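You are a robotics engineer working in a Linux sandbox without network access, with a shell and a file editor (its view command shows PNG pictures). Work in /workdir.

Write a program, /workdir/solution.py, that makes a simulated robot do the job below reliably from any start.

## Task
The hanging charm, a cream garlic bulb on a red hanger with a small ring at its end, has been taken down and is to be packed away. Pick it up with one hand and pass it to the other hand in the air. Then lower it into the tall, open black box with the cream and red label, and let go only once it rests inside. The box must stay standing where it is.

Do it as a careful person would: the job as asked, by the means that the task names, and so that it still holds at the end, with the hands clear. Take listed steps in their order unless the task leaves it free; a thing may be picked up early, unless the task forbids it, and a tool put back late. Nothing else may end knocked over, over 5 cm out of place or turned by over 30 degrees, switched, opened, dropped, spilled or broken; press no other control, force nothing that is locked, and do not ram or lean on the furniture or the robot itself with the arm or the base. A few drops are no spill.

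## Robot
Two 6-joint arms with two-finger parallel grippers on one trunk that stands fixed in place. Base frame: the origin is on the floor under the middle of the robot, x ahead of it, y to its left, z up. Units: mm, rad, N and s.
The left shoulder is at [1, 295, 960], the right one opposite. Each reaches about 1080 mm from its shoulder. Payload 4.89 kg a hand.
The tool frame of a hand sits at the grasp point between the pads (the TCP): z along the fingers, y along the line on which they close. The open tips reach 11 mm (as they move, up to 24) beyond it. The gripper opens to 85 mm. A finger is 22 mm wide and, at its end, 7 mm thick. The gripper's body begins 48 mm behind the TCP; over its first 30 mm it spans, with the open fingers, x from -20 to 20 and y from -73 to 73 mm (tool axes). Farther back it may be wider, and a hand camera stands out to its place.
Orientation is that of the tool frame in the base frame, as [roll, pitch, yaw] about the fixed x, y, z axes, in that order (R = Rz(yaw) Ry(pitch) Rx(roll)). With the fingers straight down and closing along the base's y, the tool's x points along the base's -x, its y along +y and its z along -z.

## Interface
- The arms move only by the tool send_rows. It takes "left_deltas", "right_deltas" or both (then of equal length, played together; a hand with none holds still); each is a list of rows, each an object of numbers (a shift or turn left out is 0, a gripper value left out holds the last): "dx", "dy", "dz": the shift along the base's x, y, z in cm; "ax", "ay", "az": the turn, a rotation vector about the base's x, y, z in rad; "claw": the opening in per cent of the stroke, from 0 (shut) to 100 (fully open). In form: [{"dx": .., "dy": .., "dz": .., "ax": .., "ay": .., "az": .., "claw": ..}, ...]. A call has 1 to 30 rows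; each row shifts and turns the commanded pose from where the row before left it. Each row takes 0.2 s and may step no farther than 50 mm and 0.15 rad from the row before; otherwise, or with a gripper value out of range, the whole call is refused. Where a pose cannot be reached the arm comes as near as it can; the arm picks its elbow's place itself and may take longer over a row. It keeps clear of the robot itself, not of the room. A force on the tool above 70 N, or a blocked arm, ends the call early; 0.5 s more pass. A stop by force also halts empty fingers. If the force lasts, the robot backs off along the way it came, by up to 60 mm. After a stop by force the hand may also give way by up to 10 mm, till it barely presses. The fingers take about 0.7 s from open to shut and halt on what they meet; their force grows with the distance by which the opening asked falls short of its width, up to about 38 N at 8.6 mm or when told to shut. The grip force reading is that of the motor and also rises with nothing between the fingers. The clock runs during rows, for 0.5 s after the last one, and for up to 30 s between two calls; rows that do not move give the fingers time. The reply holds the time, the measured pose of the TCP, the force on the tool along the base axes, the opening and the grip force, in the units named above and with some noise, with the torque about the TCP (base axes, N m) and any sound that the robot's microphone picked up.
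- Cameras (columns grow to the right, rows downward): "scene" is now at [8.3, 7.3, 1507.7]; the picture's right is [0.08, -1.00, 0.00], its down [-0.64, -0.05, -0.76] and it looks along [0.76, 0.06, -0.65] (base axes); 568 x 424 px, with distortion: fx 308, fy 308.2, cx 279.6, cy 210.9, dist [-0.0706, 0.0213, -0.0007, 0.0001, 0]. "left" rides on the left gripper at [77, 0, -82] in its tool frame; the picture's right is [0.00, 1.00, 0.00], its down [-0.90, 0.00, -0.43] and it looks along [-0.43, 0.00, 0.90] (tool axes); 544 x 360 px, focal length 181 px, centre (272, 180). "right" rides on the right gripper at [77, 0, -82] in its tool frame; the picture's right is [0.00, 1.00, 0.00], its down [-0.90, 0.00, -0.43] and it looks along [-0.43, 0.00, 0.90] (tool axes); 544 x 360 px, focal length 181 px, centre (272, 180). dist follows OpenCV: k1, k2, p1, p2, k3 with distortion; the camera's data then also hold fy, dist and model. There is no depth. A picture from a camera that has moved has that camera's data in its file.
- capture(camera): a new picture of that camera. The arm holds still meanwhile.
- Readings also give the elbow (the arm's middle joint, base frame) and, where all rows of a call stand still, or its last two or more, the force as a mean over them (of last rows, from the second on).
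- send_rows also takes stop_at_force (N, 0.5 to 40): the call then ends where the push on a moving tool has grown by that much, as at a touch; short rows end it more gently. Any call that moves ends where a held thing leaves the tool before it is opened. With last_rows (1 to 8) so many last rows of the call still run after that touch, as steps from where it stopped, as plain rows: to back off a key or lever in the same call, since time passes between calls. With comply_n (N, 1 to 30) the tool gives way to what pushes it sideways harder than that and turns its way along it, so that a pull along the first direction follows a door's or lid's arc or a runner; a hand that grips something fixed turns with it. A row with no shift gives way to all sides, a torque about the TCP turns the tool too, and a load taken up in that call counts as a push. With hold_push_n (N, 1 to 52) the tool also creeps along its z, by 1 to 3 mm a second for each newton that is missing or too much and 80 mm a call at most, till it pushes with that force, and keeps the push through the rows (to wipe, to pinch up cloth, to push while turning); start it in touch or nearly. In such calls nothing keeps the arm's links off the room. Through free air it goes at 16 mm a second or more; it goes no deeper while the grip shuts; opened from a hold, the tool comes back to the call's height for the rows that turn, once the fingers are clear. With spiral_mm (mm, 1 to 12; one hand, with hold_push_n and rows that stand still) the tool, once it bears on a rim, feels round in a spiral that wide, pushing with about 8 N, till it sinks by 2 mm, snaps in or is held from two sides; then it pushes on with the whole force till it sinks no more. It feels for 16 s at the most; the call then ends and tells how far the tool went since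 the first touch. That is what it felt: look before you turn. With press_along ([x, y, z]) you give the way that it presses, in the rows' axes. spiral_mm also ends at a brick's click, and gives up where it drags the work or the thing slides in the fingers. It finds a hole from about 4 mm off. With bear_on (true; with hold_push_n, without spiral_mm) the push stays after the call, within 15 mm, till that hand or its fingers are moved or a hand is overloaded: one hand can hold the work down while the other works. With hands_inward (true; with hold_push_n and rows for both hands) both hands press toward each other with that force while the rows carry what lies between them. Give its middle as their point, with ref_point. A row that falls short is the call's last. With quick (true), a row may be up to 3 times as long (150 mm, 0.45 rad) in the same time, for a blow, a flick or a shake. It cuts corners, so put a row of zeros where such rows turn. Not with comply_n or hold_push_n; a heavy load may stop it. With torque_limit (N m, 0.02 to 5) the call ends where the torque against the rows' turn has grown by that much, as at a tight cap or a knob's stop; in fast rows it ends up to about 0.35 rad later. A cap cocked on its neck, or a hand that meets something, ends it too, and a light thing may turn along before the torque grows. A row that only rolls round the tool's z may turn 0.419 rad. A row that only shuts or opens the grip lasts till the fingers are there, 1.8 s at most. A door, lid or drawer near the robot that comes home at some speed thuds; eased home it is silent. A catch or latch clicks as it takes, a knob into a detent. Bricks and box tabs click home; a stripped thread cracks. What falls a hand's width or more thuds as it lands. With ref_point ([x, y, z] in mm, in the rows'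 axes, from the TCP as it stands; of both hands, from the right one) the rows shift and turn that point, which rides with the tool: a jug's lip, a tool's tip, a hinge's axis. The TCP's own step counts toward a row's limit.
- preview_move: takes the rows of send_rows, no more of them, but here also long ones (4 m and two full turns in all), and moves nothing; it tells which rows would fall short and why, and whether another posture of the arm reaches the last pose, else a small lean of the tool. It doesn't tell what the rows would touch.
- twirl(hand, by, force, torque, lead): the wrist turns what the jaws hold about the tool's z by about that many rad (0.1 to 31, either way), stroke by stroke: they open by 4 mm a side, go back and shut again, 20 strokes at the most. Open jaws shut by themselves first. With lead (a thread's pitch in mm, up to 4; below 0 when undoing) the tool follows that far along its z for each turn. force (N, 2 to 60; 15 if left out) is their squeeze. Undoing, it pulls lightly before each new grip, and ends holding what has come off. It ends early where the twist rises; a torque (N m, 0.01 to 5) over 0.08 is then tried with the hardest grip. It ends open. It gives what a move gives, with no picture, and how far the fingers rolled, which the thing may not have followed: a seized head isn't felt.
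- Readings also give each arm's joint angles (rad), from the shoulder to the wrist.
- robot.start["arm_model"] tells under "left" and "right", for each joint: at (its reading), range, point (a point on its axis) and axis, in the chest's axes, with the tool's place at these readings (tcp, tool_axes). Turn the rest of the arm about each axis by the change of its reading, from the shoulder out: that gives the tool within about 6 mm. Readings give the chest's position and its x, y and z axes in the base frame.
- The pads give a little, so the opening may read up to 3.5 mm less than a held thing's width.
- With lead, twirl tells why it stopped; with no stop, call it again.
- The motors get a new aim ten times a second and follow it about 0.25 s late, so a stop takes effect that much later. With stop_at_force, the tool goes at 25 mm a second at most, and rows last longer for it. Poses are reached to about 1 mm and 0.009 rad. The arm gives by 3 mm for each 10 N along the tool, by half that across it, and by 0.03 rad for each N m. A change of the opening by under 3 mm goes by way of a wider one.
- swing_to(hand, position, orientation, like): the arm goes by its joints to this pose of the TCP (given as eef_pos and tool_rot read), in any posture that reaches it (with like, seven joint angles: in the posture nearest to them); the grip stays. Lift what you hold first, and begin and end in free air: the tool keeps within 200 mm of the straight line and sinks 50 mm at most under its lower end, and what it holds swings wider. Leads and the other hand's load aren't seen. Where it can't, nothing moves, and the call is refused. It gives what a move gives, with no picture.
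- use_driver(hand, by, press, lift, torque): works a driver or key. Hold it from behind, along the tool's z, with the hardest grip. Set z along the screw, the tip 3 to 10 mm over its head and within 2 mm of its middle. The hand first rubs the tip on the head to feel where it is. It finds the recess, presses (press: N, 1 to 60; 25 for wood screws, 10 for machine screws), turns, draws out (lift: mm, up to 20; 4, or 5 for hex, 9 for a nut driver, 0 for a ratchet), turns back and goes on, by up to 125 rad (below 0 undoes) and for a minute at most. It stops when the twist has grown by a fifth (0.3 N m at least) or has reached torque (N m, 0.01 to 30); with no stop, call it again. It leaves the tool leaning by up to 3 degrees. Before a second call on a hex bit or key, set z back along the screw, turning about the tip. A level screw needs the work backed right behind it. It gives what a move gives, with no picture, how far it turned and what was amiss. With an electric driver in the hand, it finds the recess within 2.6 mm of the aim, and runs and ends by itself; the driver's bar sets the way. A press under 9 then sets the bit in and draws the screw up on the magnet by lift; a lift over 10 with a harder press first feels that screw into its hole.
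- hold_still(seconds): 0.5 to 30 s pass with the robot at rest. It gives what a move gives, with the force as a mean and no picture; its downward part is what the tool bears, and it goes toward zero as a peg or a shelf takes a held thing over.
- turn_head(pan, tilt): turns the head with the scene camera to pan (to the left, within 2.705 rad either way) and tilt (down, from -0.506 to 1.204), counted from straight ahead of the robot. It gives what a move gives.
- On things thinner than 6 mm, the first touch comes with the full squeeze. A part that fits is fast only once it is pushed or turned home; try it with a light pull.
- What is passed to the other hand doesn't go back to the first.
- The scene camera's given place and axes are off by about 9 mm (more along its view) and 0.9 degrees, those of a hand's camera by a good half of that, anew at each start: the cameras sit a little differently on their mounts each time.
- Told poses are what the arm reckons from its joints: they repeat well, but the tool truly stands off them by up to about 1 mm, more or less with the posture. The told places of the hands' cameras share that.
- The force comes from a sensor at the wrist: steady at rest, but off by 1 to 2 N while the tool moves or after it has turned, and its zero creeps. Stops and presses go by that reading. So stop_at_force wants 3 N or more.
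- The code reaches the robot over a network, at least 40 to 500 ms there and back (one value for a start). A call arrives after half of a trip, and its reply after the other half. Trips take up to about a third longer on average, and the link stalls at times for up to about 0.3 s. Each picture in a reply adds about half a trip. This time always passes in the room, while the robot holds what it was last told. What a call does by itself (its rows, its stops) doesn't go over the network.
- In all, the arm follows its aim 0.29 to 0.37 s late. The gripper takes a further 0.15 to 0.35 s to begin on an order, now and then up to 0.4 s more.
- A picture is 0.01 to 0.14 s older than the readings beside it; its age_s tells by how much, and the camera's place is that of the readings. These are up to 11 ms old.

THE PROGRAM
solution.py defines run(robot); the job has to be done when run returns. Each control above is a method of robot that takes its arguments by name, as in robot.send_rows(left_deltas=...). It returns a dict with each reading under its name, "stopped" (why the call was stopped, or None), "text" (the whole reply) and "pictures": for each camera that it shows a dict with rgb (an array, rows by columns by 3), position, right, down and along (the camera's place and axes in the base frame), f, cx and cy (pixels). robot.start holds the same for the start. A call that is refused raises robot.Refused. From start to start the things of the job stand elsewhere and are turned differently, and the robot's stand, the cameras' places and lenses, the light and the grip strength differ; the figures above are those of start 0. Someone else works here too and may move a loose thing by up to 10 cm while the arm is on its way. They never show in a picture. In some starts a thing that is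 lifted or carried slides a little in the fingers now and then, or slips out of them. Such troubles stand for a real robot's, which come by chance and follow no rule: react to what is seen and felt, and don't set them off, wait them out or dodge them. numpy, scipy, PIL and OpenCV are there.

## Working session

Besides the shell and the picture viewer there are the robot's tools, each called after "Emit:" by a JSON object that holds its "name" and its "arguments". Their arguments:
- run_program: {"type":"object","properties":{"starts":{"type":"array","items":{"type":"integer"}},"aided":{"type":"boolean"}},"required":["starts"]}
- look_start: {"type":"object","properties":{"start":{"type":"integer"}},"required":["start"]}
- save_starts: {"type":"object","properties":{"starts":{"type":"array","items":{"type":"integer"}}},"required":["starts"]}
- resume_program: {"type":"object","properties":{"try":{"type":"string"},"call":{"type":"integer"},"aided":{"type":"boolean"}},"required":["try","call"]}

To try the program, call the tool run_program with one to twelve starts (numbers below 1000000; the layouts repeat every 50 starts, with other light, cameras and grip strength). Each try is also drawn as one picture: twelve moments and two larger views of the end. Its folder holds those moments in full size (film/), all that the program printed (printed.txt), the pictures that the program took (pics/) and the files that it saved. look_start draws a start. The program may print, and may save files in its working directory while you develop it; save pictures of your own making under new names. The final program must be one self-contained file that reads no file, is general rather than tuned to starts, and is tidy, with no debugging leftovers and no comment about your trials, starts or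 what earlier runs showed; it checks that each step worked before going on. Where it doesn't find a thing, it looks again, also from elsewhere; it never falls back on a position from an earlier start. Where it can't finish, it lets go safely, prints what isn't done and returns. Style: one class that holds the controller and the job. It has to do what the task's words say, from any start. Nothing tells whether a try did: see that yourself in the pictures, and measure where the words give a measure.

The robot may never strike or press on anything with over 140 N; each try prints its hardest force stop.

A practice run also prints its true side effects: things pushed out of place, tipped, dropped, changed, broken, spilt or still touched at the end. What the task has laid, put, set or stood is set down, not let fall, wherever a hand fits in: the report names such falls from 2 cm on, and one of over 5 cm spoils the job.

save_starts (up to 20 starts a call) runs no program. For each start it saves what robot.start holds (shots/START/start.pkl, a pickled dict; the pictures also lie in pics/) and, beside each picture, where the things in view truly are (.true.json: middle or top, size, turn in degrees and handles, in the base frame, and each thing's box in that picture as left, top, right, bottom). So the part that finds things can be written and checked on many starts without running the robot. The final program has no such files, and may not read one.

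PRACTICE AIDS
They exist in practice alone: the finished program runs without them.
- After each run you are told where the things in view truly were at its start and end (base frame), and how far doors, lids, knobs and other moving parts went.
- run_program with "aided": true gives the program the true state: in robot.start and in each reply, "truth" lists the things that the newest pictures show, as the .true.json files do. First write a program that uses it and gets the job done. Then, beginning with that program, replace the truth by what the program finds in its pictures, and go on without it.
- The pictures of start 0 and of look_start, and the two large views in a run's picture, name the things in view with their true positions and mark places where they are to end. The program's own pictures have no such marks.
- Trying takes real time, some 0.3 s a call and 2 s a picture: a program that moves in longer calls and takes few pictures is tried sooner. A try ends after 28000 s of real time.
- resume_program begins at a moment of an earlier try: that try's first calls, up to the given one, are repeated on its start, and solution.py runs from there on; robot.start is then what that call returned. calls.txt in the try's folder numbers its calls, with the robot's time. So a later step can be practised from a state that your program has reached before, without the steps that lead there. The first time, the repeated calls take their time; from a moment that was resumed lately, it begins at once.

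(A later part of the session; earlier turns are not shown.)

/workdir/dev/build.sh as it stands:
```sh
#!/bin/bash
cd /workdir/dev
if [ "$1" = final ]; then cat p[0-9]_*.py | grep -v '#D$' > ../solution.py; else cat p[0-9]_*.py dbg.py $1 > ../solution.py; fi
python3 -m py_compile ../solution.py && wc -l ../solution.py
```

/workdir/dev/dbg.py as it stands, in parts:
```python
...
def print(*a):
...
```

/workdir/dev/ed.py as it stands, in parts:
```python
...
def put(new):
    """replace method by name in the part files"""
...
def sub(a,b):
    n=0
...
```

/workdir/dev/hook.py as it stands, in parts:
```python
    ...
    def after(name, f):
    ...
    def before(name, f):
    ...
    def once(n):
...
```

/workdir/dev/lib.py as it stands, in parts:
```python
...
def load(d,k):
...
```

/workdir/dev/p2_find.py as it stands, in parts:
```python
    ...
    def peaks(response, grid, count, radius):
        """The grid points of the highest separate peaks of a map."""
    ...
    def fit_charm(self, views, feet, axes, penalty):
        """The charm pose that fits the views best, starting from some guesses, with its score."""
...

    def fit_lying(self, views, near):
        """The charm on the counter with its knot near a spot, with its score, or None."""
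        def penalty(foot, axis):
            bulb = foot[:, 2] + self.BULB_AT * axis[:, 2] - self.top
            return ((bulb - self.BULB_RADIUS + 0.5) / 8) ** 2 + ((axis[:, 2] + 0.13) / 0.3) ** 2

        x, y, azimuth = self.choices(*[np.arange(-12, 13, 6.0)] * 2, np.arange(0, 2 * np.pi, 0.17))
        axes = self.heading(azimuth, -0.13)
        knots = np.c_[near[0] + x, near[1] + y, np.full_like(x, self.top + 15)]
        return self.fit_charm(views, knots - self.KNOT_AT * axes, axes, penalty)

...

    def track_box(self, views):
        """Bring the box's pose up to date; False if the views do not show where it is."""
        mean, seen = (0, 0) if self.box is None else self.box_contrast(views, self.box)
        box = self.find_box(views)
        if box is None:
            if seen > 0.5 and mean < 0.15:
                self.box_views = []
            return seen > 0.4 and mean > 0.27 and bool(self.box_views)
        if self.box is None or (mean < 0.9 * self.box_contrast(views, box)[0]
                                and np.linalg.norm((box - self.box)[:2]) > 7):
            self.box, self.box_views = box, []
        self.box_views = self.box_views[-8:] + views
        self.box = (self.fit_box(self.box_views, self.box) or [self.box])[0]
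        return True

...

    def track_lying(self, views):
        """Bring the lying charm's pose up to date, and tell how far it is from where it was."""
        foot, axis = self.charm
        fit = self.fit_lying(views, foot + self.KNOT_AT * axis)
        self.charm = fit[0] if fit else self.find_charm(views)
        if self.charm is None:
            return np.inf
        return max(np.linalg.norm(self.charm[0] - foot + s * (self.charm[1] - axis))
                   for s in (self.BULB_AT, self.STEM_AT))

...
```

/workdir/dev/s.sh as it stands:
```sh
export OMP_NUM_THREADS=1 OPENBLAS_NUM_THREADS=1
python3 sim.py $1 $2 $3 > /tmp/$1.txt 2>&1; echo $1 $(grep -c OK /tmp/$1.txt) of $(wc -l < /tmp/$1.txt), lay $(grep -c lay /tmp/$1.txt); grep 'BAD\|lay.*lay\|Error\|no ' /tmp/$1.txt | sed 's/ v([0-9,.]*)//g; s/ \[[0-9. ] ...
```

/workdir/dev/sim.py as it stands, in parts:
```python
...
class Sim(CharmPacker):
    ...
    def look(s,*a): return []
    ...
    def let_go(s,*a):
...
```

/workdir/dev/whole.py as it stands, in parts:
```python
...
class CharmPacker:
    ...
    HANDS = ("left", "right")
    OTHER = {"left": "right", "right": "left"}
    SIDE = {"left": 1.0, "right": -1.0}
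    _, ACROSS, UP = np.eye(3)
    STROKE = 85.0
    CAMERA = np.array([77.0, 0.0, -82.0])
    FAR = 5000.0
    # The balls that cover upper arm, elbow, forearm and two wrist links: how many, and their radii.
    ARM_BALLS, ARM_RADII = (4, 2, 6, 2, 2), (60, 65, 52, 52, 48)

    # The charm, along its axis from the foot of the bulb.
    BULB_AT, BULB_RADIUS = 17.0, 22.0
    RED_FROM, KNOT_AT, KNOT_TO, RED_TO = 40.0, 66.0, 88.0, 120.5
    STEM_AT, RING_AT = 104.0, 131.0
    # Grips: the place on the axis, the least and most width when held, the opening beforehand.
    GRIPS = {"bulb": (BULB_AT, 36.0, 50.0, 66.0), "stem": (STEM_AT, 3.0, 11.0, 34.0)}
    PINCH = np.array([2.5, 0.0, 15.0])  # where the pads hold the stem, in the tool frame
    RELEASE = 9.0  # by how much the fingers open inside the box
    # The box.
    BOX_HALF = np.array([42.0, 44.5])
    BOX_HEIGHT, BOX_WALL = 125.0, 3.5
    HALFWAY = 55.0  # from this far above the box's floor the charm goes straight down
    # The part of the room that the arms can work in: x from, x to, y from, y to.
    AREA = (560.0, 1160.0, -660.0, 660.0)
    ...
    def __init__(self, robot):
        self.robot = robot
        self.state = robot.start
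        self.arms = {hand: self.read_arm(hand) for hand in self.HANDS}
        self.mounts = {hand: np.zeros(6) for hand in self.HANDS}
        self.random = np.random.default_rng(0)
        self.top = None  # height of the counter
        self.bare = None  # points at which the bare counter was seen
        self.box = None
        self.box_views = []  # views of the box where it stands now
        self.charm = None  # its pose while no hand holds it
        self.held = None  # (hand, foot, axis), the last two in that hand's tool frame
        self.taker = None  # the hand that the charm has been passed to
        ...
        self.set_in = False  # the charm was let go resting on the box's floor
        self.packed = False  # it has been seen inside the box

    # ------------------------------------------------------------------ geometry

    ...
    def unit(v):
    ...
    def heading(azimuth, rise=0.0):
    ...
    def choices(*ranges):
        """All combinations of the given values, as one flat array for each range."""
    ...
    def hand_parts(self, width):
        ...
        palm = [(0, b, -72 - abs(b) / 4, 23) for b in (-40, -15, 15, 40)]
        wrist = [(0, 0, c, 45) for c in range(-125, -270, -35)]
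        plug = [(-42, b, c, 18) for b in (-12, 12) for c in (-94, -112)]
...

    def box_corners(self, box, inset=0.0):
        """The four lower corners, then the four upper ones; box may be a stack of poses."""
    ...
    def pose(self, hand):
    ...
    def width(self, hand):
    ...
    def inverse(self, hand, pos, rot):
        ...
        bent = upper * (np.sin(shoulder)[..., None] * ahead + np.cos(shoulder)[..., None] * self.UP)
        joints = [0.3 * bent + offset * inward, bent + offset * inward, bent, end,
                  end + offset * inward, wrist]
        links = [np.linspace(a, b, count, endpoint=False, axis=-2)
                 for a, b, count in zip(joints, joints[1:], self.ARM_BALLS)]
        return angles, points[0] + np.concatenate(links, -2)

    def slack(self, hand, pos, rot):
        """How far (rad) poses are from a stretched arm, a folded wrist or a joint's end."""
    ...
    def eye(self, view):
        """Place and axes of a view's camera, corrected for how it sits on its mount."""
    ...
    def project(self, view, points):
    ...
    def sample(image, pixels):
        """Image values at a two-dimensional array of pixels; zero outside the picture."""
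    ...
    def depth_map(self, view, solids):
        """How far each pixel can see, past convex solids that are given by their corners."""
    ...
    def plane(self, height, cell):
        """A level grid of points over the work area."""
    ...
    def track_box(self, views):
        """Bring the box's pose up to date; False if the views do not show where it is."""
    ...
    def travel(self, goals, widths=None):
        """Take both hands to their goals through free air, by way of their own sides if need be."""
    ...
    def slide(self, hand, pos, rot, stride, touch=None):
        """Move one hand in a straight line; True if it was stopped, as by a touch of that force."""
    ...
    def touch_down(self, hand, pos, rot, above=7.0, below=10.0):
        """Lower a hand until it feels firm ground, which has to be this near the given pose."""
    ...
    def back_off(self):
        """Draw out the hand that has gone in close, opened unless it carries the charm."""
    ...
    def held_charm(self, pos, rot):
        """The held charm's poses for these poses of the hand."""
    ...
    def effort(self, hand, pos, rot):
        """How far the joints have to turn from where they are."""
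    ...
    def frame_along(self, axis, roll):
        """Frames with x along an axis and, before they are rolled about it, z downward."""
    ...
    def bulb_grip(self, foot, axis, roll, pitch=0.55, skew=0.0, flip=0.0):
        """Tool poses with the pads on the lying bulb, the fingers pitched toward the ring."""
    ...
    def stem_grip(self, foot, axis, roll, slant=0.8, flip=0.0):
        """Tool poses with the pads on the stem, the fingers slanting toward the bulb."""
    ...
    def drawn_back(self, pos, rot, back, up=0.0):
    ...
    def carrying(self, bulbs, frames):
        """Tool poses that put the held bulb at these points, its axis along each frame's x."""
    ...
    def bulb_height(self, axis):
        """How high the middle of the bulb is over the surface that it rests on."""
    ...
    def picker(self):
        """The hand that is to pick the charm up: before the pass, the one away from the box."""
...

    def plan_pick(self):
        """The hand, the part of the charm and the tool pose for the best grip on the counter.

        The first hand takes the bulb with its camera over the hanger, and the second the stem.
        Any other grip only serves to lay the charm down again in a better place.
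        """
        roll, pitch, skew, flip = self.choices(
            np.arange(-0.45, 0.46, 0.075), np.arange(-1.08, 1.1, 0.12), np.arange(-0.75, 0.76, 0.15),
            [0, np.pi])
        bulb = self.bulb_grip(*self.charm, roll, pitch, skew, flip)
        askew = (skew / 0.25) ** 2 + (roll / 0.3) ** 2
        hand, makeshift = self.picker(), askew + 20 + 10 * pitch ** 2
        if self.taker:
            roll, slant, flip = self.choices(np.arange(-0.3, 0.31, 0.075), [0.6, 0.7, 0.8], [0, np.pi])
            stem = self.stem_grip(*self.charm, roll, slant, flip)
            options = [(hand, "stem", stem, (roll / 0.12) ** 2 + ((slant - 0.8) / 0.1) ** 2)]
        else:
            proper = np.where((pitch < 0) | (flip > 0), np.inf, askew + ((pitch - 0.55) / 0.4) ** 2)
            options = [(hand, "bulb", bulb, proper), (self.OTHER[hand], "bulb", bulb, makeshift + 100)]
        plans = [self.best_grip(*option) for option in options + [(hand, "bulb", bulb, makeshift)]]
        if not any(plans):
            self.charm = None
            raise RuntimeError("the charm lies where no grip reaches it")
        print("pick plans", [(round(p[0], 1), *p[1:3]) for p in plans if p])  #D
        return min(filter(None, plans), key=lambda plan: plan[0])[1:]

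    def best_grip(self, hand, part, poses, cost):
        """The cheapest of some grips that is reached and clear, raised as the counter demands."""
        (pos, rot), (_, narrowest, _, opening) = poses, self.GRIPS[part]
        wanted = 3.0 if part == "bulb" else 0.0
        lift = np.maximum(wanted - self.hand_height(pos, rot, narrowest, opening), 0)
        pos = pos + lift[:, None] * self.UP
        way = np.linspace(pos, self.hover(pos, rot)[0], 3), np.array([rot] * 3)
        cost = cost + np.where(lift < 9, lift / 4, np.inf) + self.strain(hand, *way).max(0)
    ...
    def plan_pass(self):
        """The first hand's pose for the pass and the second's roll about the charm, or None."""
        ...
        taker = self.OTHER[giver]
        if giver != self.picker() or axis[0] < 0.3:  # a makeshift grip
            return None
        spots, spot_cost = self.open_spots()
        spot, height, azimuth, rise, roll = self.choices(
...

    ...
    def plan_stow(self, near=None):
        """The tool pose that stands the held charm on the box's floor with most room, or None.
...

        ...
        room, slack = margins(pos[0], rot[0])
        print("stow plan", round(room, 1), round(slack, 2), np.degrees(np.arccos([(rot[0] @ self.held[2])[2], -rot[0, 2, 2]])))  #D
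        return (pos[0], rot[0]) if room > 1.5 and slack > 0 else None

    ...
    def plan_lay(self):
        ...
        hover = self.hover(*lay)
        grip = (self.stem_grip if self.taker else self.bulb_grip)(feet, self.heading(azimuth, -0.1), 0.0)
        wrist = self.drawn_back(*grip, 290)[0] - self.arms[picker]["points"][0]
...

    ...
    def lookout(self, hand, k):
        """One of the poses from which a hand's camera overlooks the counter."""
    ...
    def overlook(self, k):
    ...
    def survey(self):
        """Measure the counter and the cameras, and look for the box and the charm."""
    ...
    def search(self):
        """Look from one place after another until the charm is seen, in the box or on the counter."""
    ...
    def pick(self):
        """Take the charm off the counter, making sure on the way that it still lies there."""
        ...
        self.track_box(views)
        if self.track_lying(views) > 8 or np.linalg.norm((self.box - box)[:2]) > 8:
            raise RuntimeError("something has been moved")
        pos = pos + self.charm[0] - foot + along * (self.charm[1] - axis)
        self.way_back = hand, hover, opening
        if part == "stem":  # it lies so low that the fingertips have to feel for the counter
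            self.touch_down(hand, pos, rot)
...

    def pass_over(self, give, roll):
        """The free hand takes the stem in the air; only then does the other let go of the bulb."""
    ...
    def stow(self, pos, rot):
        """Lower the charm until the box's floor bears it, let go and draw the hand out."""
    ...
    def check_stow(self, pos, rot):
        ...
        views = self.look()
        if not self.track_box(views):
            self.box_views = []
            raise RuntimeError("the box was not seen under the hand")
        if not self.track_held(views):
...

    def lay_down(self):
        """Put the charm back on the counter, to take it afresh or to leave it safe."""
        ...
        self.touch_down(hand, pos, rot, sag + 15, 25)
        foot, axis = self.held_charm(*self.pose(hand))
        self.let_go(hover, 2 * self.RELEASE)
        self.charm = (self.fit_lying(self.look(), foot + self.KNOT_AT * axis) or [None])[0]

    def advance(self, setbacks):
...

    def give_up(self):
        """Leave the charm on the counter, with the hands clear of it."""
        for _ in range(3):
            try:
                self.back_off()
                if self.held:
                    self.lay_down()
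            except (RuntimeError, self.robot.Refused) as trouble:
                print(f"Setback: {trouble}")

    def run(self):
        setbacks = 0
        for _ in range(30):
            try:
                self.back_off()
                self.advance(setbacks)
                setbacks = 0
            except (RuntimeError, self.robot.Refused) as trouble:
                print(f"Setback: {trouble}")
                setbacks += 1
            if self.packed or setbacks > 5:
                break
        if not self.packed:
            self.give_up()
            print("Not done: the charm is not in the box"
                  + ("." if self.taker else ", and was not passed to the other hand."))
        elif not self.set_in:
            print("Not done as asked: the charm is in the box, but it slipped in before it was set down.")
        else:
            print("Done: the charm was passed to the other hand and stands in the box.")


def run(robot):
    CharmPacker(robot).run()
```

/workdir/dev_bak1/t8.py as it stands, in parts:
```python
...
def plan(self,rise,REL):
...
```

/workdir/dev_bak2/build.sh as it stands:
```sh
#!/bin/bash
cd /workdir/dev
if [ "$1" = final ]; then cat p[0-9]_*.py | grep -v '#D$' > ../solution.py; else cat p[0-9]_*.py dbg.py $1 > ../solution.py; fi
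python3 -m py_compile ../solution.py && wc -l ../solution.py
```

View /tmp/a.png

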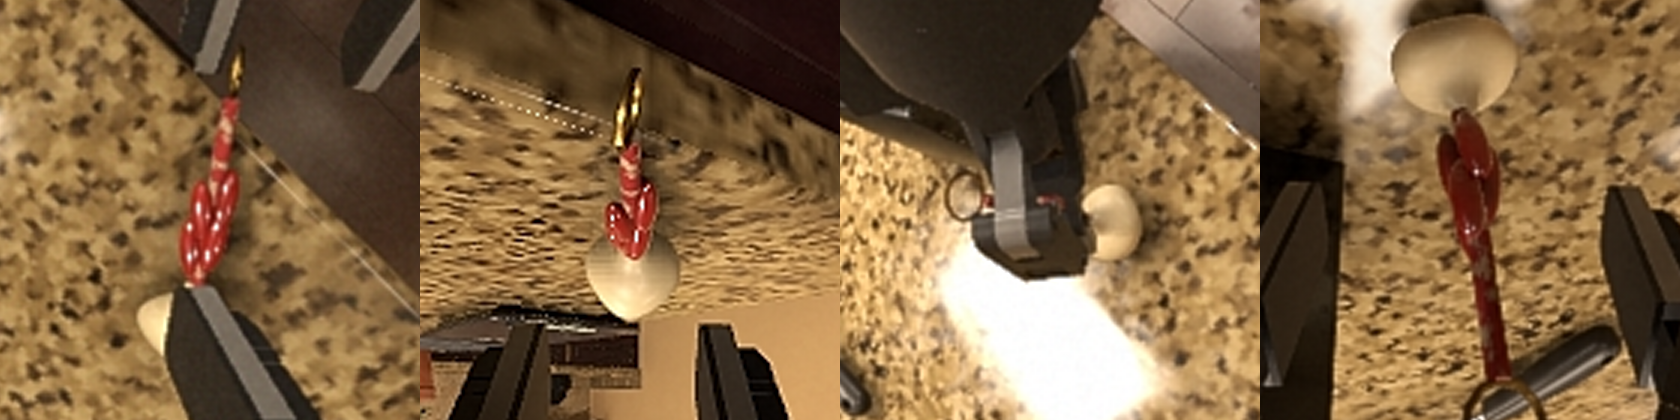

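```bash
cd /workdir/dev && cat > e7.py <<'EOF'
from ed import *
import re
sub('''        joints = [0.3 * bent + offset * inward, bent + offset * inward, bent, end,
                  end + offset * inward, wrist]
        links = [np.linspace(a, b, count, endpoint=False, axis=-2)
                 for a, b, count in zip(joints, joints[1:], self.ARM_BALLS)]
        return angles, points[0] + np.concatenate(links, -2)
''','''        step = offset * inward
        links = [(0.4 * bent + step, 0.85 * bent + step), (bent + 1.1 * step, bent),
                 (0.85 * bent + 0.15 * end, end), (end - 0.3 * step, end + 0.5 * step),
                 (wrist - 1.35 * link * fifth, wrist - 0.4 * link * fifth)]
        centres = [np.linspace(*ends, count, axis=-2) for ends, count in zip(links, self.ARM_BALLS)]
        return angles, points[0] + np.concatenate(centres, -2)
''')
sub("(4, 2, 6, 2, 2), (60, 65, 52, 52, 48)","(4, 3, 7, 3, 3), (60, 65, 55, 55, 52)")
sub("wrist = [(0, 0, c, 45) for c in range(-125, -270, -35)]","wrist = [(0, 0, c, 45 if c > -220 else 52) for c in range(-125, -280, -30)]")
sub('"stem": (STEM_AT, 3.0, 11.0, 34.0)','"stem": (STEM_AT, 4.5, 8.8, 34.0)')
s=open('p2_find.py').read()
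a=s.index('    def fit_lying'); b=s.index('    def track_box')
s=s[:a]+'''    def red_spots(self, views, height, count):
        """The points at a height over the counter where the views best agree on a small red thing."""
        grid, red, seen = self.plane(self.top + height, 3.0), 0.0, 0.5
        for view in views:
            free, pixels = view["free"], self.project(view, grid)
            if self.box is not None:
                free = free * (self.depth_map(view, [self.box_corners(self.box)]) == self.FAR)
            steep = self.unit(self.eye(view)[0] - grid)[..., 2] > 0.35
            red = red + steep * self.sample(view["red"] * free, pixels)
            seen = seen + steep * self.sample(free, pixels)
        spot, around = (cv2.GaussianBlur(red / seen, None, size) for size in (3, 12))
        return self.peaks(spot - 2 * around, grid, count, 15)

    def find_charm(self, views):
        """The pose of the charm on the counter, lying or standing on its bulb, or None."""
        def penalty(foot, axis):
            afloat = foot[:, 2] + self.BULB_AT * axis[:, 2] - self.top - self.bulb_height(axis)
            tilt = np.minimum(abs(axis[:, 2] - self.DROOP), 1 - axis[:, 2])
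            return (afloat / 8) ** 2 + (tilt / 0.3) ** 2

        x, y, azimuth = self.choices(*[np.arange(-12, 13, 6.0)] * 2, np.arange(0, np.pi, 0.16))
        shifts = np.c_[x, y, np.zeros_like(x)]
        guesses = [[part[None] for part in self.charm]] if self.charm else []
        for rise, height, count in ((self.DROOP, 15, 3), (1.33, self.KNOT_AT, 1)):
            for spot, half in product(self.red_spots(views, height, count), (0, np.pi)):
                axes = self.heading(azimuth + half, rise)
                guesses.append((spot + shifts - self.KNOT_AT * axes, axes))
        fits = [self.fit_charm(views, feet, axes, penalty) for feet, axes in guesses]
        return max(filter(None, fits), key=lambda fit: fit[1], default=(None,))[0]

'''+s[b:]
open('p2_find.py','w').write(s)
put('''
    def track_lying(self, views):
        """Bring the charm's pose on the counter up to date, and tell how far it has changed."""
        (foot, axis), self.charm = self.charm, self.find_charm(views)
        if self.charm is None:
            return np.inf
        return max(np.linalg.norm(self.charm[0] - foot + s * (self.charm[1] - axis))
                   for s in (self.BULB_AT, self.STEM_AT))
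''')
sub('''    STEM_AT, RING_AT = 104.0, 131.0
''','''    STEM_AT, RING_AT = 104.0, 131.0
    DROOP = -0.13  # the slope of that axis when the charm lies on its side
''')
sub('''        foot, axis = self.held_charm(*self.pose(hand))
        self.let_go(hover, 2 * self.RELEASE)
        self.charm = (self.fit_lying(self.look(), foot + self.KNOT_AT * axis) or [None])[0]
''','''        self.let_go(hover, 2 * self.RELEASE)
        self.charm = self.find_charm(self.look())
''')
sub("self.heading(azimuth, -0.1), 0.0)","self.heading(azimuth, self.DROOP), 0.0)")
put('''
    def plan_pick(self):
        """The hand, the part of the charm and the tool pose for the best grip on the counter.

        The first hand takes the bulb with its camera over the hanger, and the second the stem.
        Any other grip only serves to lay the charm down again in a better way.
        """
        hand, upright, options = self.picker(), self.charm[1][2] > 0.5, []
        if self.taker or upright:
            rolls = np.arange(-3.0, 3.2, 0.15) if upright else np.arange(-0.3, 0.31, 0.075)
            roll, slant, flip = self.choices(rolls, [0.6, 0.7, 0.8], [0, np.pi])
            stem = self.stem_grip(*self.charm, roll, slant, flip)
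            askew = self.effort(hand, *stem) if upright else (roll / 0.12) ** 2
            options += [(hand, "stem", stem, askew + ((slant - 0.8) / 0.1) ** 2)]
        if not upright:
            roll, pitch, skew, flip = self.choices(
                np.arange(-0.45, 0.46, 0.075), np.arange(-1.08, 1.1, 0.12),
                np.arange(-0.75, 0.76, 0.15), [0, np.pi])
            bulb = self.bulb_grip(*self.charm, roll, pitch, skew, flip)
            askew = (skew / 0.25) ** 2 + (roll / 0.3) ** 2
            proper = np.where((pitch < 0) | (flip > 0), np.inf, askew + ((pitch - 0.55) / 0.4) ** 2)
            makeshift = askew + 20 + 10 * pitch ** 2
            options += [(hand, "bulb", bulb, makeshift)]
            if not self.taker:
                options += [(hand, "bulb", bulb, proper),
                            (self.OTHER[hand], "bulb", bulb, makeshift + 100)]
        plans = [self.best_grip(*option) for option in options]
        if not any(plans):
            self.charm = None
            raise RuntimeError("the charm is where no grip reaches it")
        print("pick plans", [(round(p[0], 1), *p[1:3]) for p in plans if p])  #D
        return min(filter(None, plans), key=lambda plan: plan[0])[1:]
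''')
sub('''        if part == "stem":  # it lies so low that the fingertips have to feel for the counter''','''        if part == "stem" and axis[2] < 0.5:  # so low that the fingertips feel for the counter''')
EOF
python3 e7.py; sed -i '/def fit_lying/d' sim.py
grep -h -A1 '^HELD' ../runs/01[12]_*/log.txt | grep -o 'w[0-9]\.[0-9]' | sort | uniq -c | tr '\n' ' '
cat > t16.py <<'EOF'
from lib import *
for d,ks in(('../runs/013_start207',range(10,17)),('../runs/013_start203',list(range(10,21))+[4,5]),('../runs/009_start13',[4,5])):
    for k in ks:
        c,V,T=load(d,k); t=T.get('garlic charm'); t0=time.time()
        if 'start203' in d and k>5: c.charm=None
        r=c.find_charm(V)
        print(d[-3:],k,r and t and (r[0]+71*r[1]-t['centre'],round(np.degrees(np.arccos(r[1][2]))-t['tilt'],1)),round(time.time()-t0,1))
EOF
OMP_NUM_THREADS=1 python3 t16.py; ./s.sh plain 0 1
```

```text
      1 w6.6       4 w6.7       7 w6.8       5 w7.1       3 w7.2 207 10 (array([-0.3 ,  0.25,  2.76]), np.float64(-3.1)) 1.6
207 11 (array([-0.66, -0.87,  2.76]), np.float64(-2.8)) 1.8
207 12 (array([-0.12, -0.02,  1.6 ]), np.float64(-2.6)) 1.7
207 13 (array([-0.62, -1.7 ,  2.99]), np.float64(-3.0)) 1.7
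207 14 (array([-0.08, -0.11,  0.83]), np.float64(-1.8)) 1.6
207 15 (array([-0.81, -1.69,  3.09]), np.float64(-3.4)) 1.7
207 16 (array([-3.19, -2.43,  3.29]), np.float64(-2.4)) 2.2
203 10 (array([ 0.06,  0.64, -1.31]), np.float64(-0.3)) 1.8
203 11 (array([ 0.8 ,  0.66, -1.34]), np.float64(-0.5)) 1.7
203 12 (array([ 1.06,  0.48, -0.68]), np.float64(0.0)) 1.7
203 13 (array([ 0.63,  0.1 , -1.74]), np.float64(-1.2)) 2.1
203 14 (array([ 1.16,  0.88, -1.49]), np.float64(0.9)) 2.0
203 15 (array([ 0.4 ,  1.23, -0.6 ]), np.float64(-1.0)) 2.2
203 16 (array([-7.12,  5.43,  0.9 ]), np.float64(-11.6)) 1.9
203 17 (array([-4.14,  3.17, -0.55]), np.float64(-6.7)) 1.9
203 18 (array([-24.66,  14.52,   0.36]), np.float64(-2.9)) 1.8
203 19 (array([-0.61,  1.3 , -1.8 ]), np.float64(-2.6)) 1.9
203 20 (array([ 0.01,  0.68, -1.02]), np.float64(-0.1)) 1.8
203 4 (array([-0.18,  1.3 , -0.23]), np.float64(0.4)) 2.1
203 5 (array([ 0.25,  1.64, -0.99]), np.float64(0.4)) 2.1
t13 4 (array([-1.09,  1.15,  0.69]), np.float64(0.4)) 2.0
t13 5 (array([-0.54,  1.26,  0.29]), np.float64(0.7)) 1.8
plain 20 of 20, lay 0
```

```bash
cd /workdir && for d in runs/011_* runs/012_*; do echo "$(basename $d | cut -c10-) $(grep -m1 '^top' $d/log.txt | cut -d' ' -f2,3) | $(grep -m1 '^BOX' $d/log.txt | grep -o '\[[^[]*$') | $(sed -n '/== stow/,/== search/p' $d/log.txt | grep '^BOX\|^HELD\|^stow plan\|^touch' | sed 's/^BOX.*\(\[[^[]*\] \[[^[]*\]\)$/\1/; s/^HELD.*tilt [0-9]*//; s/in hand//; s/stow plan//; s/touch True\( \[[^]]*\]\).*/\1/' | tr '\n' '|' | tr -s ' ') $(grep '^red in' $d/log.txt | cut -c12-15 | tr '\n' ' ')"; done
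```

```text
1002 941.0 862 | [0.38 5.14] | [0.29 1.44] [0.36 7.47]| [0.77 0.36 0.72 0.46 0.5 0.38] [ 2.42 0. 14.63] [ 0.67 0. -0.74]| 8.2 0.48 [17.62 25.14]| [-0.07 -0.19 0.62]| 809. 
107 939.7 1110 | [0.34 2.47] | [0.36 1.53] [0.34 3.97]| [0.71 0.51 0.39 0.54 0.5 0.29] [ 3.23 0. 15.38] [ 0.7 0. -0.72]| 7.9 0.63 [16.78 27.48]| [-0.69 -0.08 1.13]| 955. 
119 940.7 1071 | [0.33 4.23] | [0.3 1.5] [0.32 5.73]| [0.56 0.59 0.83 0.53 0.5 0.3 ] [ 2.25 0. 14.4 ] [ 0.71 0. -0.71]| 7.2 0.36 [20.94 24.4 ]| [ 0.47 -0.73 0.49]| 1178 
20513 939.6 833 | [0.37 5.83] | [0.3 1.2] [0.35 8.22]| [0.71 0.58 0.55 0.45 0.56 0.25] [ 1.91 0. 14.8 ] [ 0.71 0. -0.71]| 7.4 0.22 [14.62 30.46]| [ 0.34 -0.05 0.11]| 807. 
211 941.4 1149 | [0.34 3.58] | [0.43 1.42] [0.36 4.98]| [0.73 0.67 0.73 0.54 0.5 0.26] [-0.45 0. 12.92] [ 0.62 0. -0.78]| 8.8 0.48 [14.6 24.66]| [-0.46 -0.42 0.93]| 896. 
310 940.8 939 | [0.39 4.73] | [0.35 1.58] [0.36 7.09]| [0.74 0.52 0.55 0.62 0.5 0.23] [ 1.37 0. 10.77] [ 0.64 0. -0.77]| 7.3 0.45 [14.21 25.82]| [ 0.43 -0.58 0.51]| 938. 
366 940.2 859 | [0.37 4.36] | [0.27 1.39] [0.35 5.53]| [0.36 0.58 0.9 0.55 0.56 0.29] [ 3.9 0. 13.02] [ 0.7 0. -0.71]| 6.7 0.67 [20.4 24.45]| [0.33 0.92 1.85]| 407. 
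57 940.7 1044 | [0.33 2.47] | [0.36 1.59] [0.34 4.05]| [0.65 0.56 0.55 0.51 0.53 0.26] [-0.76 0. 15.85] [ 0.63 0. -0.77]| 9.4 0.24 [15.41 23.9 ]| [ 0.47 -0.37 -1.61]| 454. 
150 940.6 817 | [0.37 5.55] | [0.39 1.53] [0.36 8.28]| [0.74 0.46 0.61 0.61 0.5 0.23] [ 1.64 0. 15.72] [ 0.7 0. -0.71]| 8.3 0.48 [16.49 28.01]| [ 0.11 0.05 -0.94]| 870. 
151 939.6 1021 | [0.39 4.52] | [0.3 1.67] [0.37 6.17]| [0.64 0.66 0.91 0.52 0.5 0.27] [-1.32 0. 12.26] [ 0.68 0. -0.73]| 7.4 0.25 [19.22 23.78]| [0.81 0.17 1.95]| 1128 
153 940.5 902 | [0.38 5.23] | [0.21 1.44] [0.36 7.58]| [0.78 0.48 0.66 0.53 0.5 0.27] [ 0.63 0. 14.58] [ 0.7 0. -0.72]| 7.9 0.36 [19.13 25.61]| [ 0.84 -0.12 0.42]| 766. 
155 939.8 788 | [0.35 5.45] | [0.39 0.98] [0.36 7.67]| [0.8 0.44 0.87 0.46 0.5 0.43] [ 1.76 0. 16.72] [ 0.7 0. -0.71]| 8.0 0.25 [17.92 27.24]| [ 0.48 -0.29 -1.16]| 734. 
156 939.3 1097 | [0.36 4.16] | [0.29 1.38] [0.35 5.25]| [0.68 0.51 0.7 0.46 0.5 0.31] [-0.33 0. 15.74] [ 0.68 0. -0.73]| 8.7 0.51 [14.76 28.37]| [ 0.33 -0.08 -0.7 ]| 811. 
158 941.1 881 | [0.37 5.58] | [0.37 1.64] [0.36 8.3 ]| [0.53 0.48 0.8 0.63 0.5 0.29] [ 2.16 0. 13.57] [ 0.6 0. -0.8]| 8.8 0.49 [13.7 23.8]| [ 0.48 -0.07 -0.53]| 811. 
159 941.3 963 | [0.34 4.3 ] | [0.3 1.61] [0.33 5.89]| [0.56 0.47 0.8 0.66 0.69 0.3 ] [ 5.49 0. 16.41] [ 0.73 0. -0.69]| 6.8 0.82 [21.67 25.36]| [ 0.06 0.33 -0.49]| 832. 
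162 939.8 899 | [0.36 4.11] | [0.39 1.25] [0.36 5.36]| [0.74 0.57 0.75 0.49 0.5 0.26] [ 0.71 0. 10.21] [ 0.66 0. -0.75]| 7.0 0.38 [17.76 23.69]| [-0.61 -0.16 1.04]| 871. 
164 940.2 1051 | [0.37 3.64] | [0.31 1.56] [0.35 5.19]| [0.74 0.59 0.76 0.55 0.53 0.28] [-1.44 0. 17.38] [ 0.7 0. -0.71]| 8.6 0.81 [15.68 28.84]| [ 0.59 0.22 -0.66]| 1045 
165 938.8 795 | [0.36 4.94] | [0.35 1.45] [0.36 6.39]| [0.63 0.64 0.7 0.61 0.5 0.3 ] [-0.96 0. 11.18] [ 0.66 0. -0.75]| 7.6 0.54 [17.54 24.29]| [0.29 0.01 0.92]| 1129 
167 940.7 798 | [0.35 5.47] | [0.33 1.19] [0.34 7.98]| [0.77 0.53 0.81 0.4 0.5 0.29] [ 1.64 0. 14.31] [ 0.71 0. -0.7 ]| 7.2 0.24 [18.19 27.28]| [ 0.38 -0.59 0.9 ]| 752. 
168 940.4 777 | [0.37 3.81] | [0.27 1.48] [0.34 5.34]| [0.46 0.54 0.68 0.23 0.56 0.29] [ 3.3 0. 14.96] [ 0.69 0. -0.72]| 7.3 0.27 [17.62 26.43]| [ 0.46 0.32 -0.52]| 1327 
```

```bash
cd /workdir/dev && cat > e8.py <<'EOF'
from ed import *
sub('''        if giver != self.picker() or axis[0] < 0.3:  # a makeshift grip
            return None
''','''        if giver != self.picker() or axis[0] < 0.3 or self.width(giver) < self.GRIPS["bulb"][1]:
            return None  # a makeshift grip
''')
sub('''        self.packed = False  # it has been seen inside the box
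''','''        self.packed = False  # it has been seen inside the box
        self.setbacks = 0  # how many steps in a row have failed
''')
sub('''        if not self.track_box(views):
            self.box_views = []
            raise RuntimeError("the box was not seen under the hand")''','''        if not self.track_box(views) and not (self.box_views and self.setbacks):
            self.box_views = []
            raise RuntimeError("the box was not seen under the hand")''')
sub('''        if self.track_lying(views) > 8 or np.linalg.norm((self.box - box)[:2]) > 8:
            raise RuntimeError("something has been moved")
''','''        if self.track_lying(views) > 8:
            raise RuntimeError("the charm is not where it was")
        if not self.box_views or np.linalg.norm((self.box - box)[:2]) > 8:
            raise RuntimeError("the box is not where it was")
''')
put('''
    def advance(self):
        """Do the next step. A charm that is held in a way that leads nowhere is laid down again."""
        if self.bare is None:
            self.survey()
        elif not self.held and not (self.charm and self.box_views):
            self.search()
        elif not self.held:
            self.set_in = False
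            self.pick()
        elif self.setbacks > 2:
            self.lay_down()
        else:
            sightings = (self.track_box(self.overlook(k)) for k in range(len(self.LOOKOUTS)))
            if not (self.box_views or any(sightings)):
                raise RuntimeError("the box was not found")
            plan = self.plan_stow() if self.taker else self.plan_pass()
            if not plan:
                self.lay_down()
            elif self.taker:
                self.stow(*plan)
            else:
                self.pass_over(*plan)
''')
put('''
    def give_up(self):
        """Leave the charm on the counter, or else on whatever is below it, with the hands clear."""
        for put_down in (self.lay_down, self.lay_down, self.lower_here):
            try:
                self.back_off()
                if self.held:
                    put_down()
            except (RuntimeError, self.robot.Refused) as trouble:
                print(f"Setback: {trouble}")
''')
sub('''    def advance(self):''','''    def lower_here(self):
        """Lower the charm straight down, and let go of it if something bears it."""
        hand = self.held[0]
        pos, rot = self.pose(hand)
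        if not self.slide(hand, np.r_[pos[:2], self.top], rot, 2, touch=4):
            raise RuntimeError("nothing below the hand bears the charm")
        self.let_go(self.drawn_back(*self.pose(hand), 90))

    def advance(self):''')
put('''
    def run(self):
        for _ in range(30):
            try:
                self.back_off()
                self.advance()
                self.setbacks = 0
            except (RuntimeError, self.robot.Refused) as trouble:
                print(f"Setback: {trouble}")
                self.setbacks += 1
            if self.packed or self.setbacks > 5:
                break
        if not self.packed:
            self.give_up()
            print("Not done: the charm is not in the box"
                  + ("." if self.taker else ", and was not passed to the other hand."))
        elif not self.set_in:
            print("Not done as asked: the charm slipped into the box before it was set down.")
        else:
            print("Done: the charm was passed to the other hand and stands in the box.")

''')
sub("stands in the box.\")\n\ndef run","stands in the box.\")\n\n\ndef run")
EOF
python3 e8.py; ./s.sh plain 0 1
python3 - <<'EOF'
s=open('/workdir/dev/hook.py').read()
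a=s.index('    SC ='); b=s.index('    st = {}')
s=s[:a]+'''    SC = {(858,-59):"slip_right",(815,-233):"upright",(842,-81):"spin+",(833,-68):"slip_right",(879,2):"slip_right0",(907,-120):"spin-",
          (913,-273):"upright1",(805,-362):"spin++",(783,-89):"slip_right",(865,-227):"slip_right0",(903,-312):"slip_right0",(873,-254):"offset",(918,-82):"slip_left",(855,-293):"giveup"}
'''+s[b:]
s+='''    def stand():
        first = once("upright1")
        if first or once("upright"):
            box = c.box; c.box = np.array([870., 30, 0]); pos, rot = c.plan_stow(); c.box = box
            c.travel({"right": (pos + 40 * c.UP, rot), "left": c.lookout("left", 3)})
            c.touch_down("right", pos, rot, 10, 15); c.let_go(c.drawn_back(*c.pose("right"), 90))
            if first: c.taker = None
    after("pass_over", stand)
    def spin():
        for n, az in (("spin+", 0.3), ("spin-", -2.6), ("spin++", 2.0)):
            if once(n):
                best = None
                for x in (830, 860, 890):
                    for y in (100, 160, 220):
                        for rise in (-0.1, 0.1, 0.3):
                            p, r = c.carrying(np.array([x, y, c.top + 22]), c.frame_along(c.heading(az, rise), 0.0))
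                            sl = min(c.slack("left", p + 50 * c.UP, r), 0.2) - 0.1 * rise
                            if best is None or sl > best[0]: best = sl, p, r
                _, p, r = best
                c.travel({"left": (p + 50 * c.UP, r), "right": c.lookout("right", 3)})
                c.touch_down("left", p, r, 10, 15); c.let_go((p + 70 * c.UP, r), 20)
    after("pick", spin)
    def refuse():
        if st.get("sc") == "giveup": raise RuntimeError("test")
    before("pass_over", refuse); before("plan_lay", refuse)
'''
open('/workdir/dev/hook.py','w').write(s)
EOF
./build.sh hook.py
```

```text
plain 20 of 20, lay 0
1375 ../solution.py
```

Emit:
{"name": "run_program", "arguments": {"starts": [250,251,252,203,254,255,256,257,260,261,262,264], "aided": true}}

```text
start 250: the program ran to its end; ended at 148 s after 57 calls; force stops 0; side effects: none; picture: runs/014_start250/film.png
truly, at the start (base frame, mm): garlic charm middle [880.0, 96.0, 955.0], turned -167.0 degrees; recipe box middle [858.0, -59.0, 1002.0], turned 17.0 degrees
truly, at the end (base frame, mm): garlic charm middle [864.0, -57.0, 1014.0], turned 140.0 degrees; recipe box middle [858.0, -59.0, 1002.0], turned 17.0 degrees
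truly, parts that move: utensil drawer slides from 0 (shut) to 360 (open) mm: 0 at the start, 0 to 0 on the way, 0 at the end; kitchen scale tare button slides from 0 (shut) to 2 (open) mm: -0 at the start, -0 to -0 on the way, -0 at the end
HOOK slip_right
Done: the charm was passed to the other hand and stands in the box.
survey pick pass_over stow !the charm slipped out of the fingers@79 search pick stow search

start 251: the program ran to its end; ended at 151 s after 59 calls; force stops 0; side effects: none; picture: runs/014_start251/film.png
truly, at the start (base frame, mm): garlic charm middle [880.0, 96.0, 955.0], turned -167.0 degrees; recipe box middle [815.0, -233.0, 1002.0], turned -30.0 degrees
truly, at the end (base frame, mm): garlic charm middle [820.0, -223.0, 1014.0], turned 165.0 degrees; recipe box middle [815.0, -233.0, 1002.0], turned -30.0 degrees
truly, parts that move: kitchen scale tare button slides from 0 (shut) to 2 (open) mm: -0 at the start, -0 to -0 on the way, -0 at the end; utensil drawer slides from 0 (shut) to 360 (open) mm: 0 at the start, 0 to 0 on the way, 0 at the end; cutlery drawer slides from 0 (shut) to 360 (open) mm: 0 at the start, 0 to 0 on the way, 0 at the end
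HOOK upright
Done: the charm was passed to the other hand and stands in the box.
survey pick pass_over search pick stow search

start 252: the program ran to its end; ended at 180 s after 62 calls; force stops 0; side effects: none; picture: runs/014_start252/film.png
truly, at the start (base frame, mm): garlic charm middle [830.0, 96.0, 955.0], turned -167.0 degrees; recipe box middle [842.0, -81.0, 1002.0], turned 97.0 degrees
truly, at the end (base frame, mm): garlic charm middle [854.0, -66.0, 1011.0], turned -66.0 degrees; recipe box middle [842.0, -81.0, 1002.0], turned 97.0 degrees
truly, parts that move: utensil drawer slides from 0 (shut) to 360 (open) mm: 0 at the start, 0 to 0 on the way, 0 at the end; kitchen scale tare button slides from 0 (shut) to 2 (open) mm: -0 at the start, -0 to -0 on the way, -0 at the end
HOOK spin+
Done: the charm was passed to the other hand and stands in the box.
survey pick search pick pass_over stow search

start 203: the program ran to its end; ended at 221 s after 74 calls; force stops 0; side effects: garlic charm was dropped, not set down; picture: runs/014_start203/film.png
truly, at the start (base frame, mm): garlic charm middle [880.0, 96.0, 955.0], turned -167.0 degrees; recipe box middle [833.0, -68.0, 1002.0], turned -151.0 degrees
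truly, at the end (base frame, mm): garlic charm middle [752.0, 46.0, 947.0], turned 74.0 degrees; recipe box middle [833.0, -68.0, 1002.0], turned -151.0 degrees; kitchen scale tare button middle [1084.0, 225.0, 959.0], slid to -0.0 (shut 0.0, open 2.0); utensil drawer middle [943.0, 56.0, 772.0], slid to 0.0 (shut 0.0, open 360.0); potato masher middle [1090.0, -120.0, 970.0], turned -86.0 degrees; kitchen scale middle [1170.0, 280.0, 949.0], turned -90.0 degrees
truly, parts that move: utensil drawer slides from 0 (shut) to 360 (open) mm: 0 at the start, 0 to 0 on the way, 0 at the end; kitchen scale tare button slides from 0 (shut) to 2 (open) mm: -0 at the start, -0 to -0 on the way, -0 at the end
HOOK slip_right
Not done: the charm is not in the box.
survey pick pass_over stow !the charm slipped out of the fingers@83 search pick !the hand did not feel the ground where it should be@116 pick !the hand did not feel the ground where it should be@136 pick !the hand did not feel the ground where it should be@156 pick !the hand did not feel the ground where it should be@177 pick !the hand did not feel the ground where it should be@197 pick !the hand did not feel the ground where it should be@218 give_up

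start 254: the program ran to its end; ended at 211 s after 78 calls; force stops 0; side effects: none; picture: runs/014_start254/film.png
truly, at the start (base frame, mm): garlic charm middle [880.0, 146.0, 955.0], turned -167.0 degrees; recipe box middle [879.0, 2.0, 1002.0], turned 64.0 degrees
truly, at the end (base frame, mm): garlic charm middle [893.0, 1.0, 1014.0], turned 14.0 degrees; recipe box middle [879.0, 2.0, 1002.0], turned 64.0 degrees
truly, parts that move: utensil drawer slides from 0 (shut) to 360 (open) mm: 0 at the start, 0 to 0 on the way, 0 at the end; kitchen scale tare button slides from 0 (shut) to 2 (open) mm: -0 at the start, -0 to -0 on the way, -0 at the end; cutlery drawer slides from 0 (shut) to 360 (open) mm: 0 at the start, 0 to 0 on the way, 0 at the end
HOOK slip_right0
Done: the charm was passed to the other hand and stands in the box.
survey pick pass_over stow !the charm slipped out of the fingers@80 search pick lay_down pick stow search

start 255: the program ran to its end; ended at 106 s after 42 calls; force stops 0; side effects: none; picture: runs/014_start255/film.png
truly, at the start (base frame, mm): garlic charm middle [880.0, 46.0, 955.0], turned -167.0 degrees; recipe box middle [907.0, -120.0, 1002.0], turned -2.0 degrees
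truly, at the end (base frame, mm): garlic charm middle [918.0, -121.0, 1014.0], turned 128.0 degrees; recipe box middle [907.0, -120.0, 1002.0], turned -2.0 degrees
truly, parts that move: kitchen scale tare button slides from 0 (shut) to 2 (open) mm: -0 at the start, -0 to -0 on the way, -0 at the end; utensil drawer slides from 0 (shut) to 360 (open) mm: 0 at the start, 0 to 0 on the way, 0 at the end
HOOK spin-
Done: the charm was passed to the other hand and stands in the box.
survey pick pass_over stow search

start 256: the program ran to its end; ended at 248 s after 86 calls; force stops 0; side effects: none; picture: runs/014_start256/film.png
truly, at the start (base frame, mm): garlic charm middle [880.0, 96.0, 955.0], turned -167.0 degrees; recipe box middle [913.0, -273.0, 1002.0], turned 132.0 degrees
truly, at the end (base frame, mm): garlic charm middle [929.0, -264.0, 1014.0], turned 152.0 degrees; recipe box middle [913.0, -273.0, 1002.0], turned 132.0 degrees
truly, parts that move: utensil drawer slides from 0 (shut) to 360 (open) mm: 0 at the start, 0 to 0 on the way, 0 at the end; kitchen scale tare button slides from 0 (shut) to 2 (open) mm: -0 at the start, -0 to -0 on the way, -0 at the end; cutlery drawer slides from 0 (shut) to 360 (open) mm: 0 at the start, 0 to 0 on the way, 0 at the end
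HOOK upright1
Done: the charm was passed to the other hand and stands in the box.
survey pick pass_over search pick lay_down pick pass_over stow search

start 257: the program ran to its end; ended at 124 s after 52 calls; force stops 0; side effects: none; picture: runs/014_start257/film.png
truly, at the start (base frame, mm): garlic charm middle [880.0, 46.0, 955.0], turned -167.0 degrees; recipe box middle [805.0, -362.0, 1002.0], turned -113.0 degrees
truly, at the end (base frame, mm): garlic charm middle [813.0, -374.0, 1013.0], turned 139.0 degrees; recipe box middle [805.0, -362.0, 1002.0], turned -113.0 degrees
truly, parts that move: utensil drawer slides from 0 (shut) to 360 (open) mm: 0 at the start, 0 to 0 on the way, 0 at the end; kitchen scale tare button slides from 0 (shut) to 2 (open) mm: -0 at the start, -0 to -0 on the way, -0 at the end; cutlery drawer slides from 0 (shut) to 360 (open) mm: 0 at the start, 0 to 0 on the way, 0 at the end
HOOK spin++
Done: the charm was passed to the other hand and stands in the box.
survey pick pass_over !the charm has shifted in the hand@63 pass_over stow search

start 260: the program ran to its end; ended at 156 s after 59 calls; force stops 0; side effects: none; picture: runs/014_start260/film.png
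truly, at the start (base frame, mm): garlic charm middle [880.0, 46.0, 955.0], turned -167.0 degrees; recipe box middle [865.0, -227.0, 1002.0], turned 156.0 degrees
truly, at the end (base frame, mm): garlic charm middle [868.0, -219.0, 1014.0], turned -163.0 degrees; recipe box middle [865.0, -227.0, 1002.0], turned 156.0 degrees
truly, parts that move: kitchen scale tare button slides from 0 (shut) to 2 (open) mm: -0 at the start, -0 to -0 on the way, -0 at the end; utensil drawer slides from 0 (shut) to 360 (open) mm: 0 at the start, 0 to 0 on the way, 0 at the end
HOOK slip_right0
Done: the charm was passed to the other hand and stands in the box.
survey pick pass_over stow !the charm slipped out of the fingers@82 search pick stow search

start 261: the program ran to its end; ended at 413 s after 134 calls; force stops 0; side effects: garlic charm broken; garlic charm was dropped, not set down; picture: runs/014_start261/film.png
truly, at the start (base frame, mm): garlic charm middle [880.0, 96.0, 955.0], turned -167.0 degrees; recipe box middle [903.0, -312.0, 1002.0], turned -76.0 degrees
truly, at the end (base frame, mm): recipe box middle [903.0, -312.0, 1002.0], turned -76.0 degrees; kitchen scale tare button middle [1084.0, 225.0, 959.0], slid to -0.0 (shut 0.0, open 2.0); potato masher middle [1090.0, -120.0, 970.0], turned -86.0 degrees; kitchen scale middle [1170.0, 280.0, 949.0], turned -90.0 degrees; tuna chunk middle [1217.0, -192.0, 957.0], turned 126.0 degrees; tuna chunk middle [1230.0, -232.0, 957.0], turned -90.0 degrees; opened tuna can middle [1230.0, -210.0, 960.0], turned -70.0 degrees; tuna chunk middle [1243.0, -192.0, 957.0], turned 54.0 degrees; tuna chunk middle [1251.0, -217.0, 957.0], turned -18.0 degrees
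truly, parts that move: utensil drawer slides from 0 (shut) to 360 (open) mm: 0 at the start, 0 to 0 on the way, 0 at the end; kitchen scale tare button slides from 0 (shut) to 2 (open) mm: -0 at the start, -0 to -0 on the way, -0 at the end
HOOK slip_right0
Not done: the charm is not in the box.
survey pick pass_over !the charm has shifted in the hand@53 pass_over stow !the charm slipped out of the fingers@81 search !the charm was not found@143 search !the charm was not found@210 search !the charm was not found@278 search !the charm was not found@343 search !the charm was not found@413 give_up

start 262: the program ran to its end; ended at 134 s after 51 calls; force stops 0; side effects: none; picture: runs/014_start262/film.png
truly, at the start (base frame, mm): garlic charm middle [880.0, 96.0, 955.0], turned -167.0 degrees; recipe box middle [873.0, -254.0, 1002.0], turned -180.0 degrees
truly, at the end (base frame, mm): garlic charm middle [883.0, -261.0, 1014.0], turned 113.0 degrees; recipe box middle [873.0, -254.0, 1002.0], turned 180.0 degrees
truly, parts that move: utensil drawer slides from 0 (shut) to 360 (open) mm: 0 at the start, 0 to 0 on the way, 0 at the end; kitchen scale tare button slides from 0 (shut) to 2 (open) mm: -0 at the start, -0 to -0 on the way, -0 at the end; cutlery drawer slides from 0 (shut) to 360 (open) mm: 0 at the start, 0 to 0 on the way, 0 at the end
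HOOK offset
Done: the charm was passed to the other hand and stands in the box.
survey pick pass_over !the right hand missed the stem@69 pass_over stow search

start 264: the program ran to its end; ended at 60 s after 21 calls; force stops 0; side effects: none; picture: runs/014_start264/film.png
truly, at the start (base frame, mm): garlic charm middle [930.0, 46.0, 955.0], turned -167.0 degrees; recipe box middle [855.0, -293.0, 1002.0], turned -59.0 degrees
truly, at the end (base frame, mm): garlic charm middle [926.0, 78.0, 955.0], turned -165.0 degrees; recipe box middle [855.0, -293.0, 1002.0], turned -59.0 degrees; kitchen scale tare button middle [1134.0, 175.0, 959.0], slid to -0.0 (shut 0.0, open 2.0); potato masher middle [1140.0, -170.0, 970.0], turned -86.0 degrees; kitchen scale middle [1220.0, 230.0, 949.0], turned -90.0 degrees; utensil drawer middle [993.0, 7.0, 772.0], slid to 0.0 (shut 0.0, open 360.0); tuna chunk middle [1259.0, -267.0, 957.0], turned -162.0 degrees; tuna chunk middle [1267.0, -242.0, 957.0], turned 126.0 degrees; opened tuna can middle [1280.0, -260.0, 960.0], turned -70.0 degrees; tuna chunk middle [1280.0, -282.0, 957.0], turned -90.0 degrees; tuna chunk middle [1293.0, -242.0, 957.0], turned 54.0 degrees
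truly, parts that move: kitchen scale tare button slides from 0 (shut) to 2 (open) mm: -0 at the start, -0 to -0 on the way, -0 at the end; utensil drawer slides from 0 (shut) to 360 (open) mm: 0 at the start, 0 to 0 on the way, 0 at the end
Not done: the charm is not in the box, and was not passed to the other hand.
survey pick lay_down !test@45 lay_down !test@45 lay_down !test@45 give_up lay_down !test@45 lay_down !test@45
```

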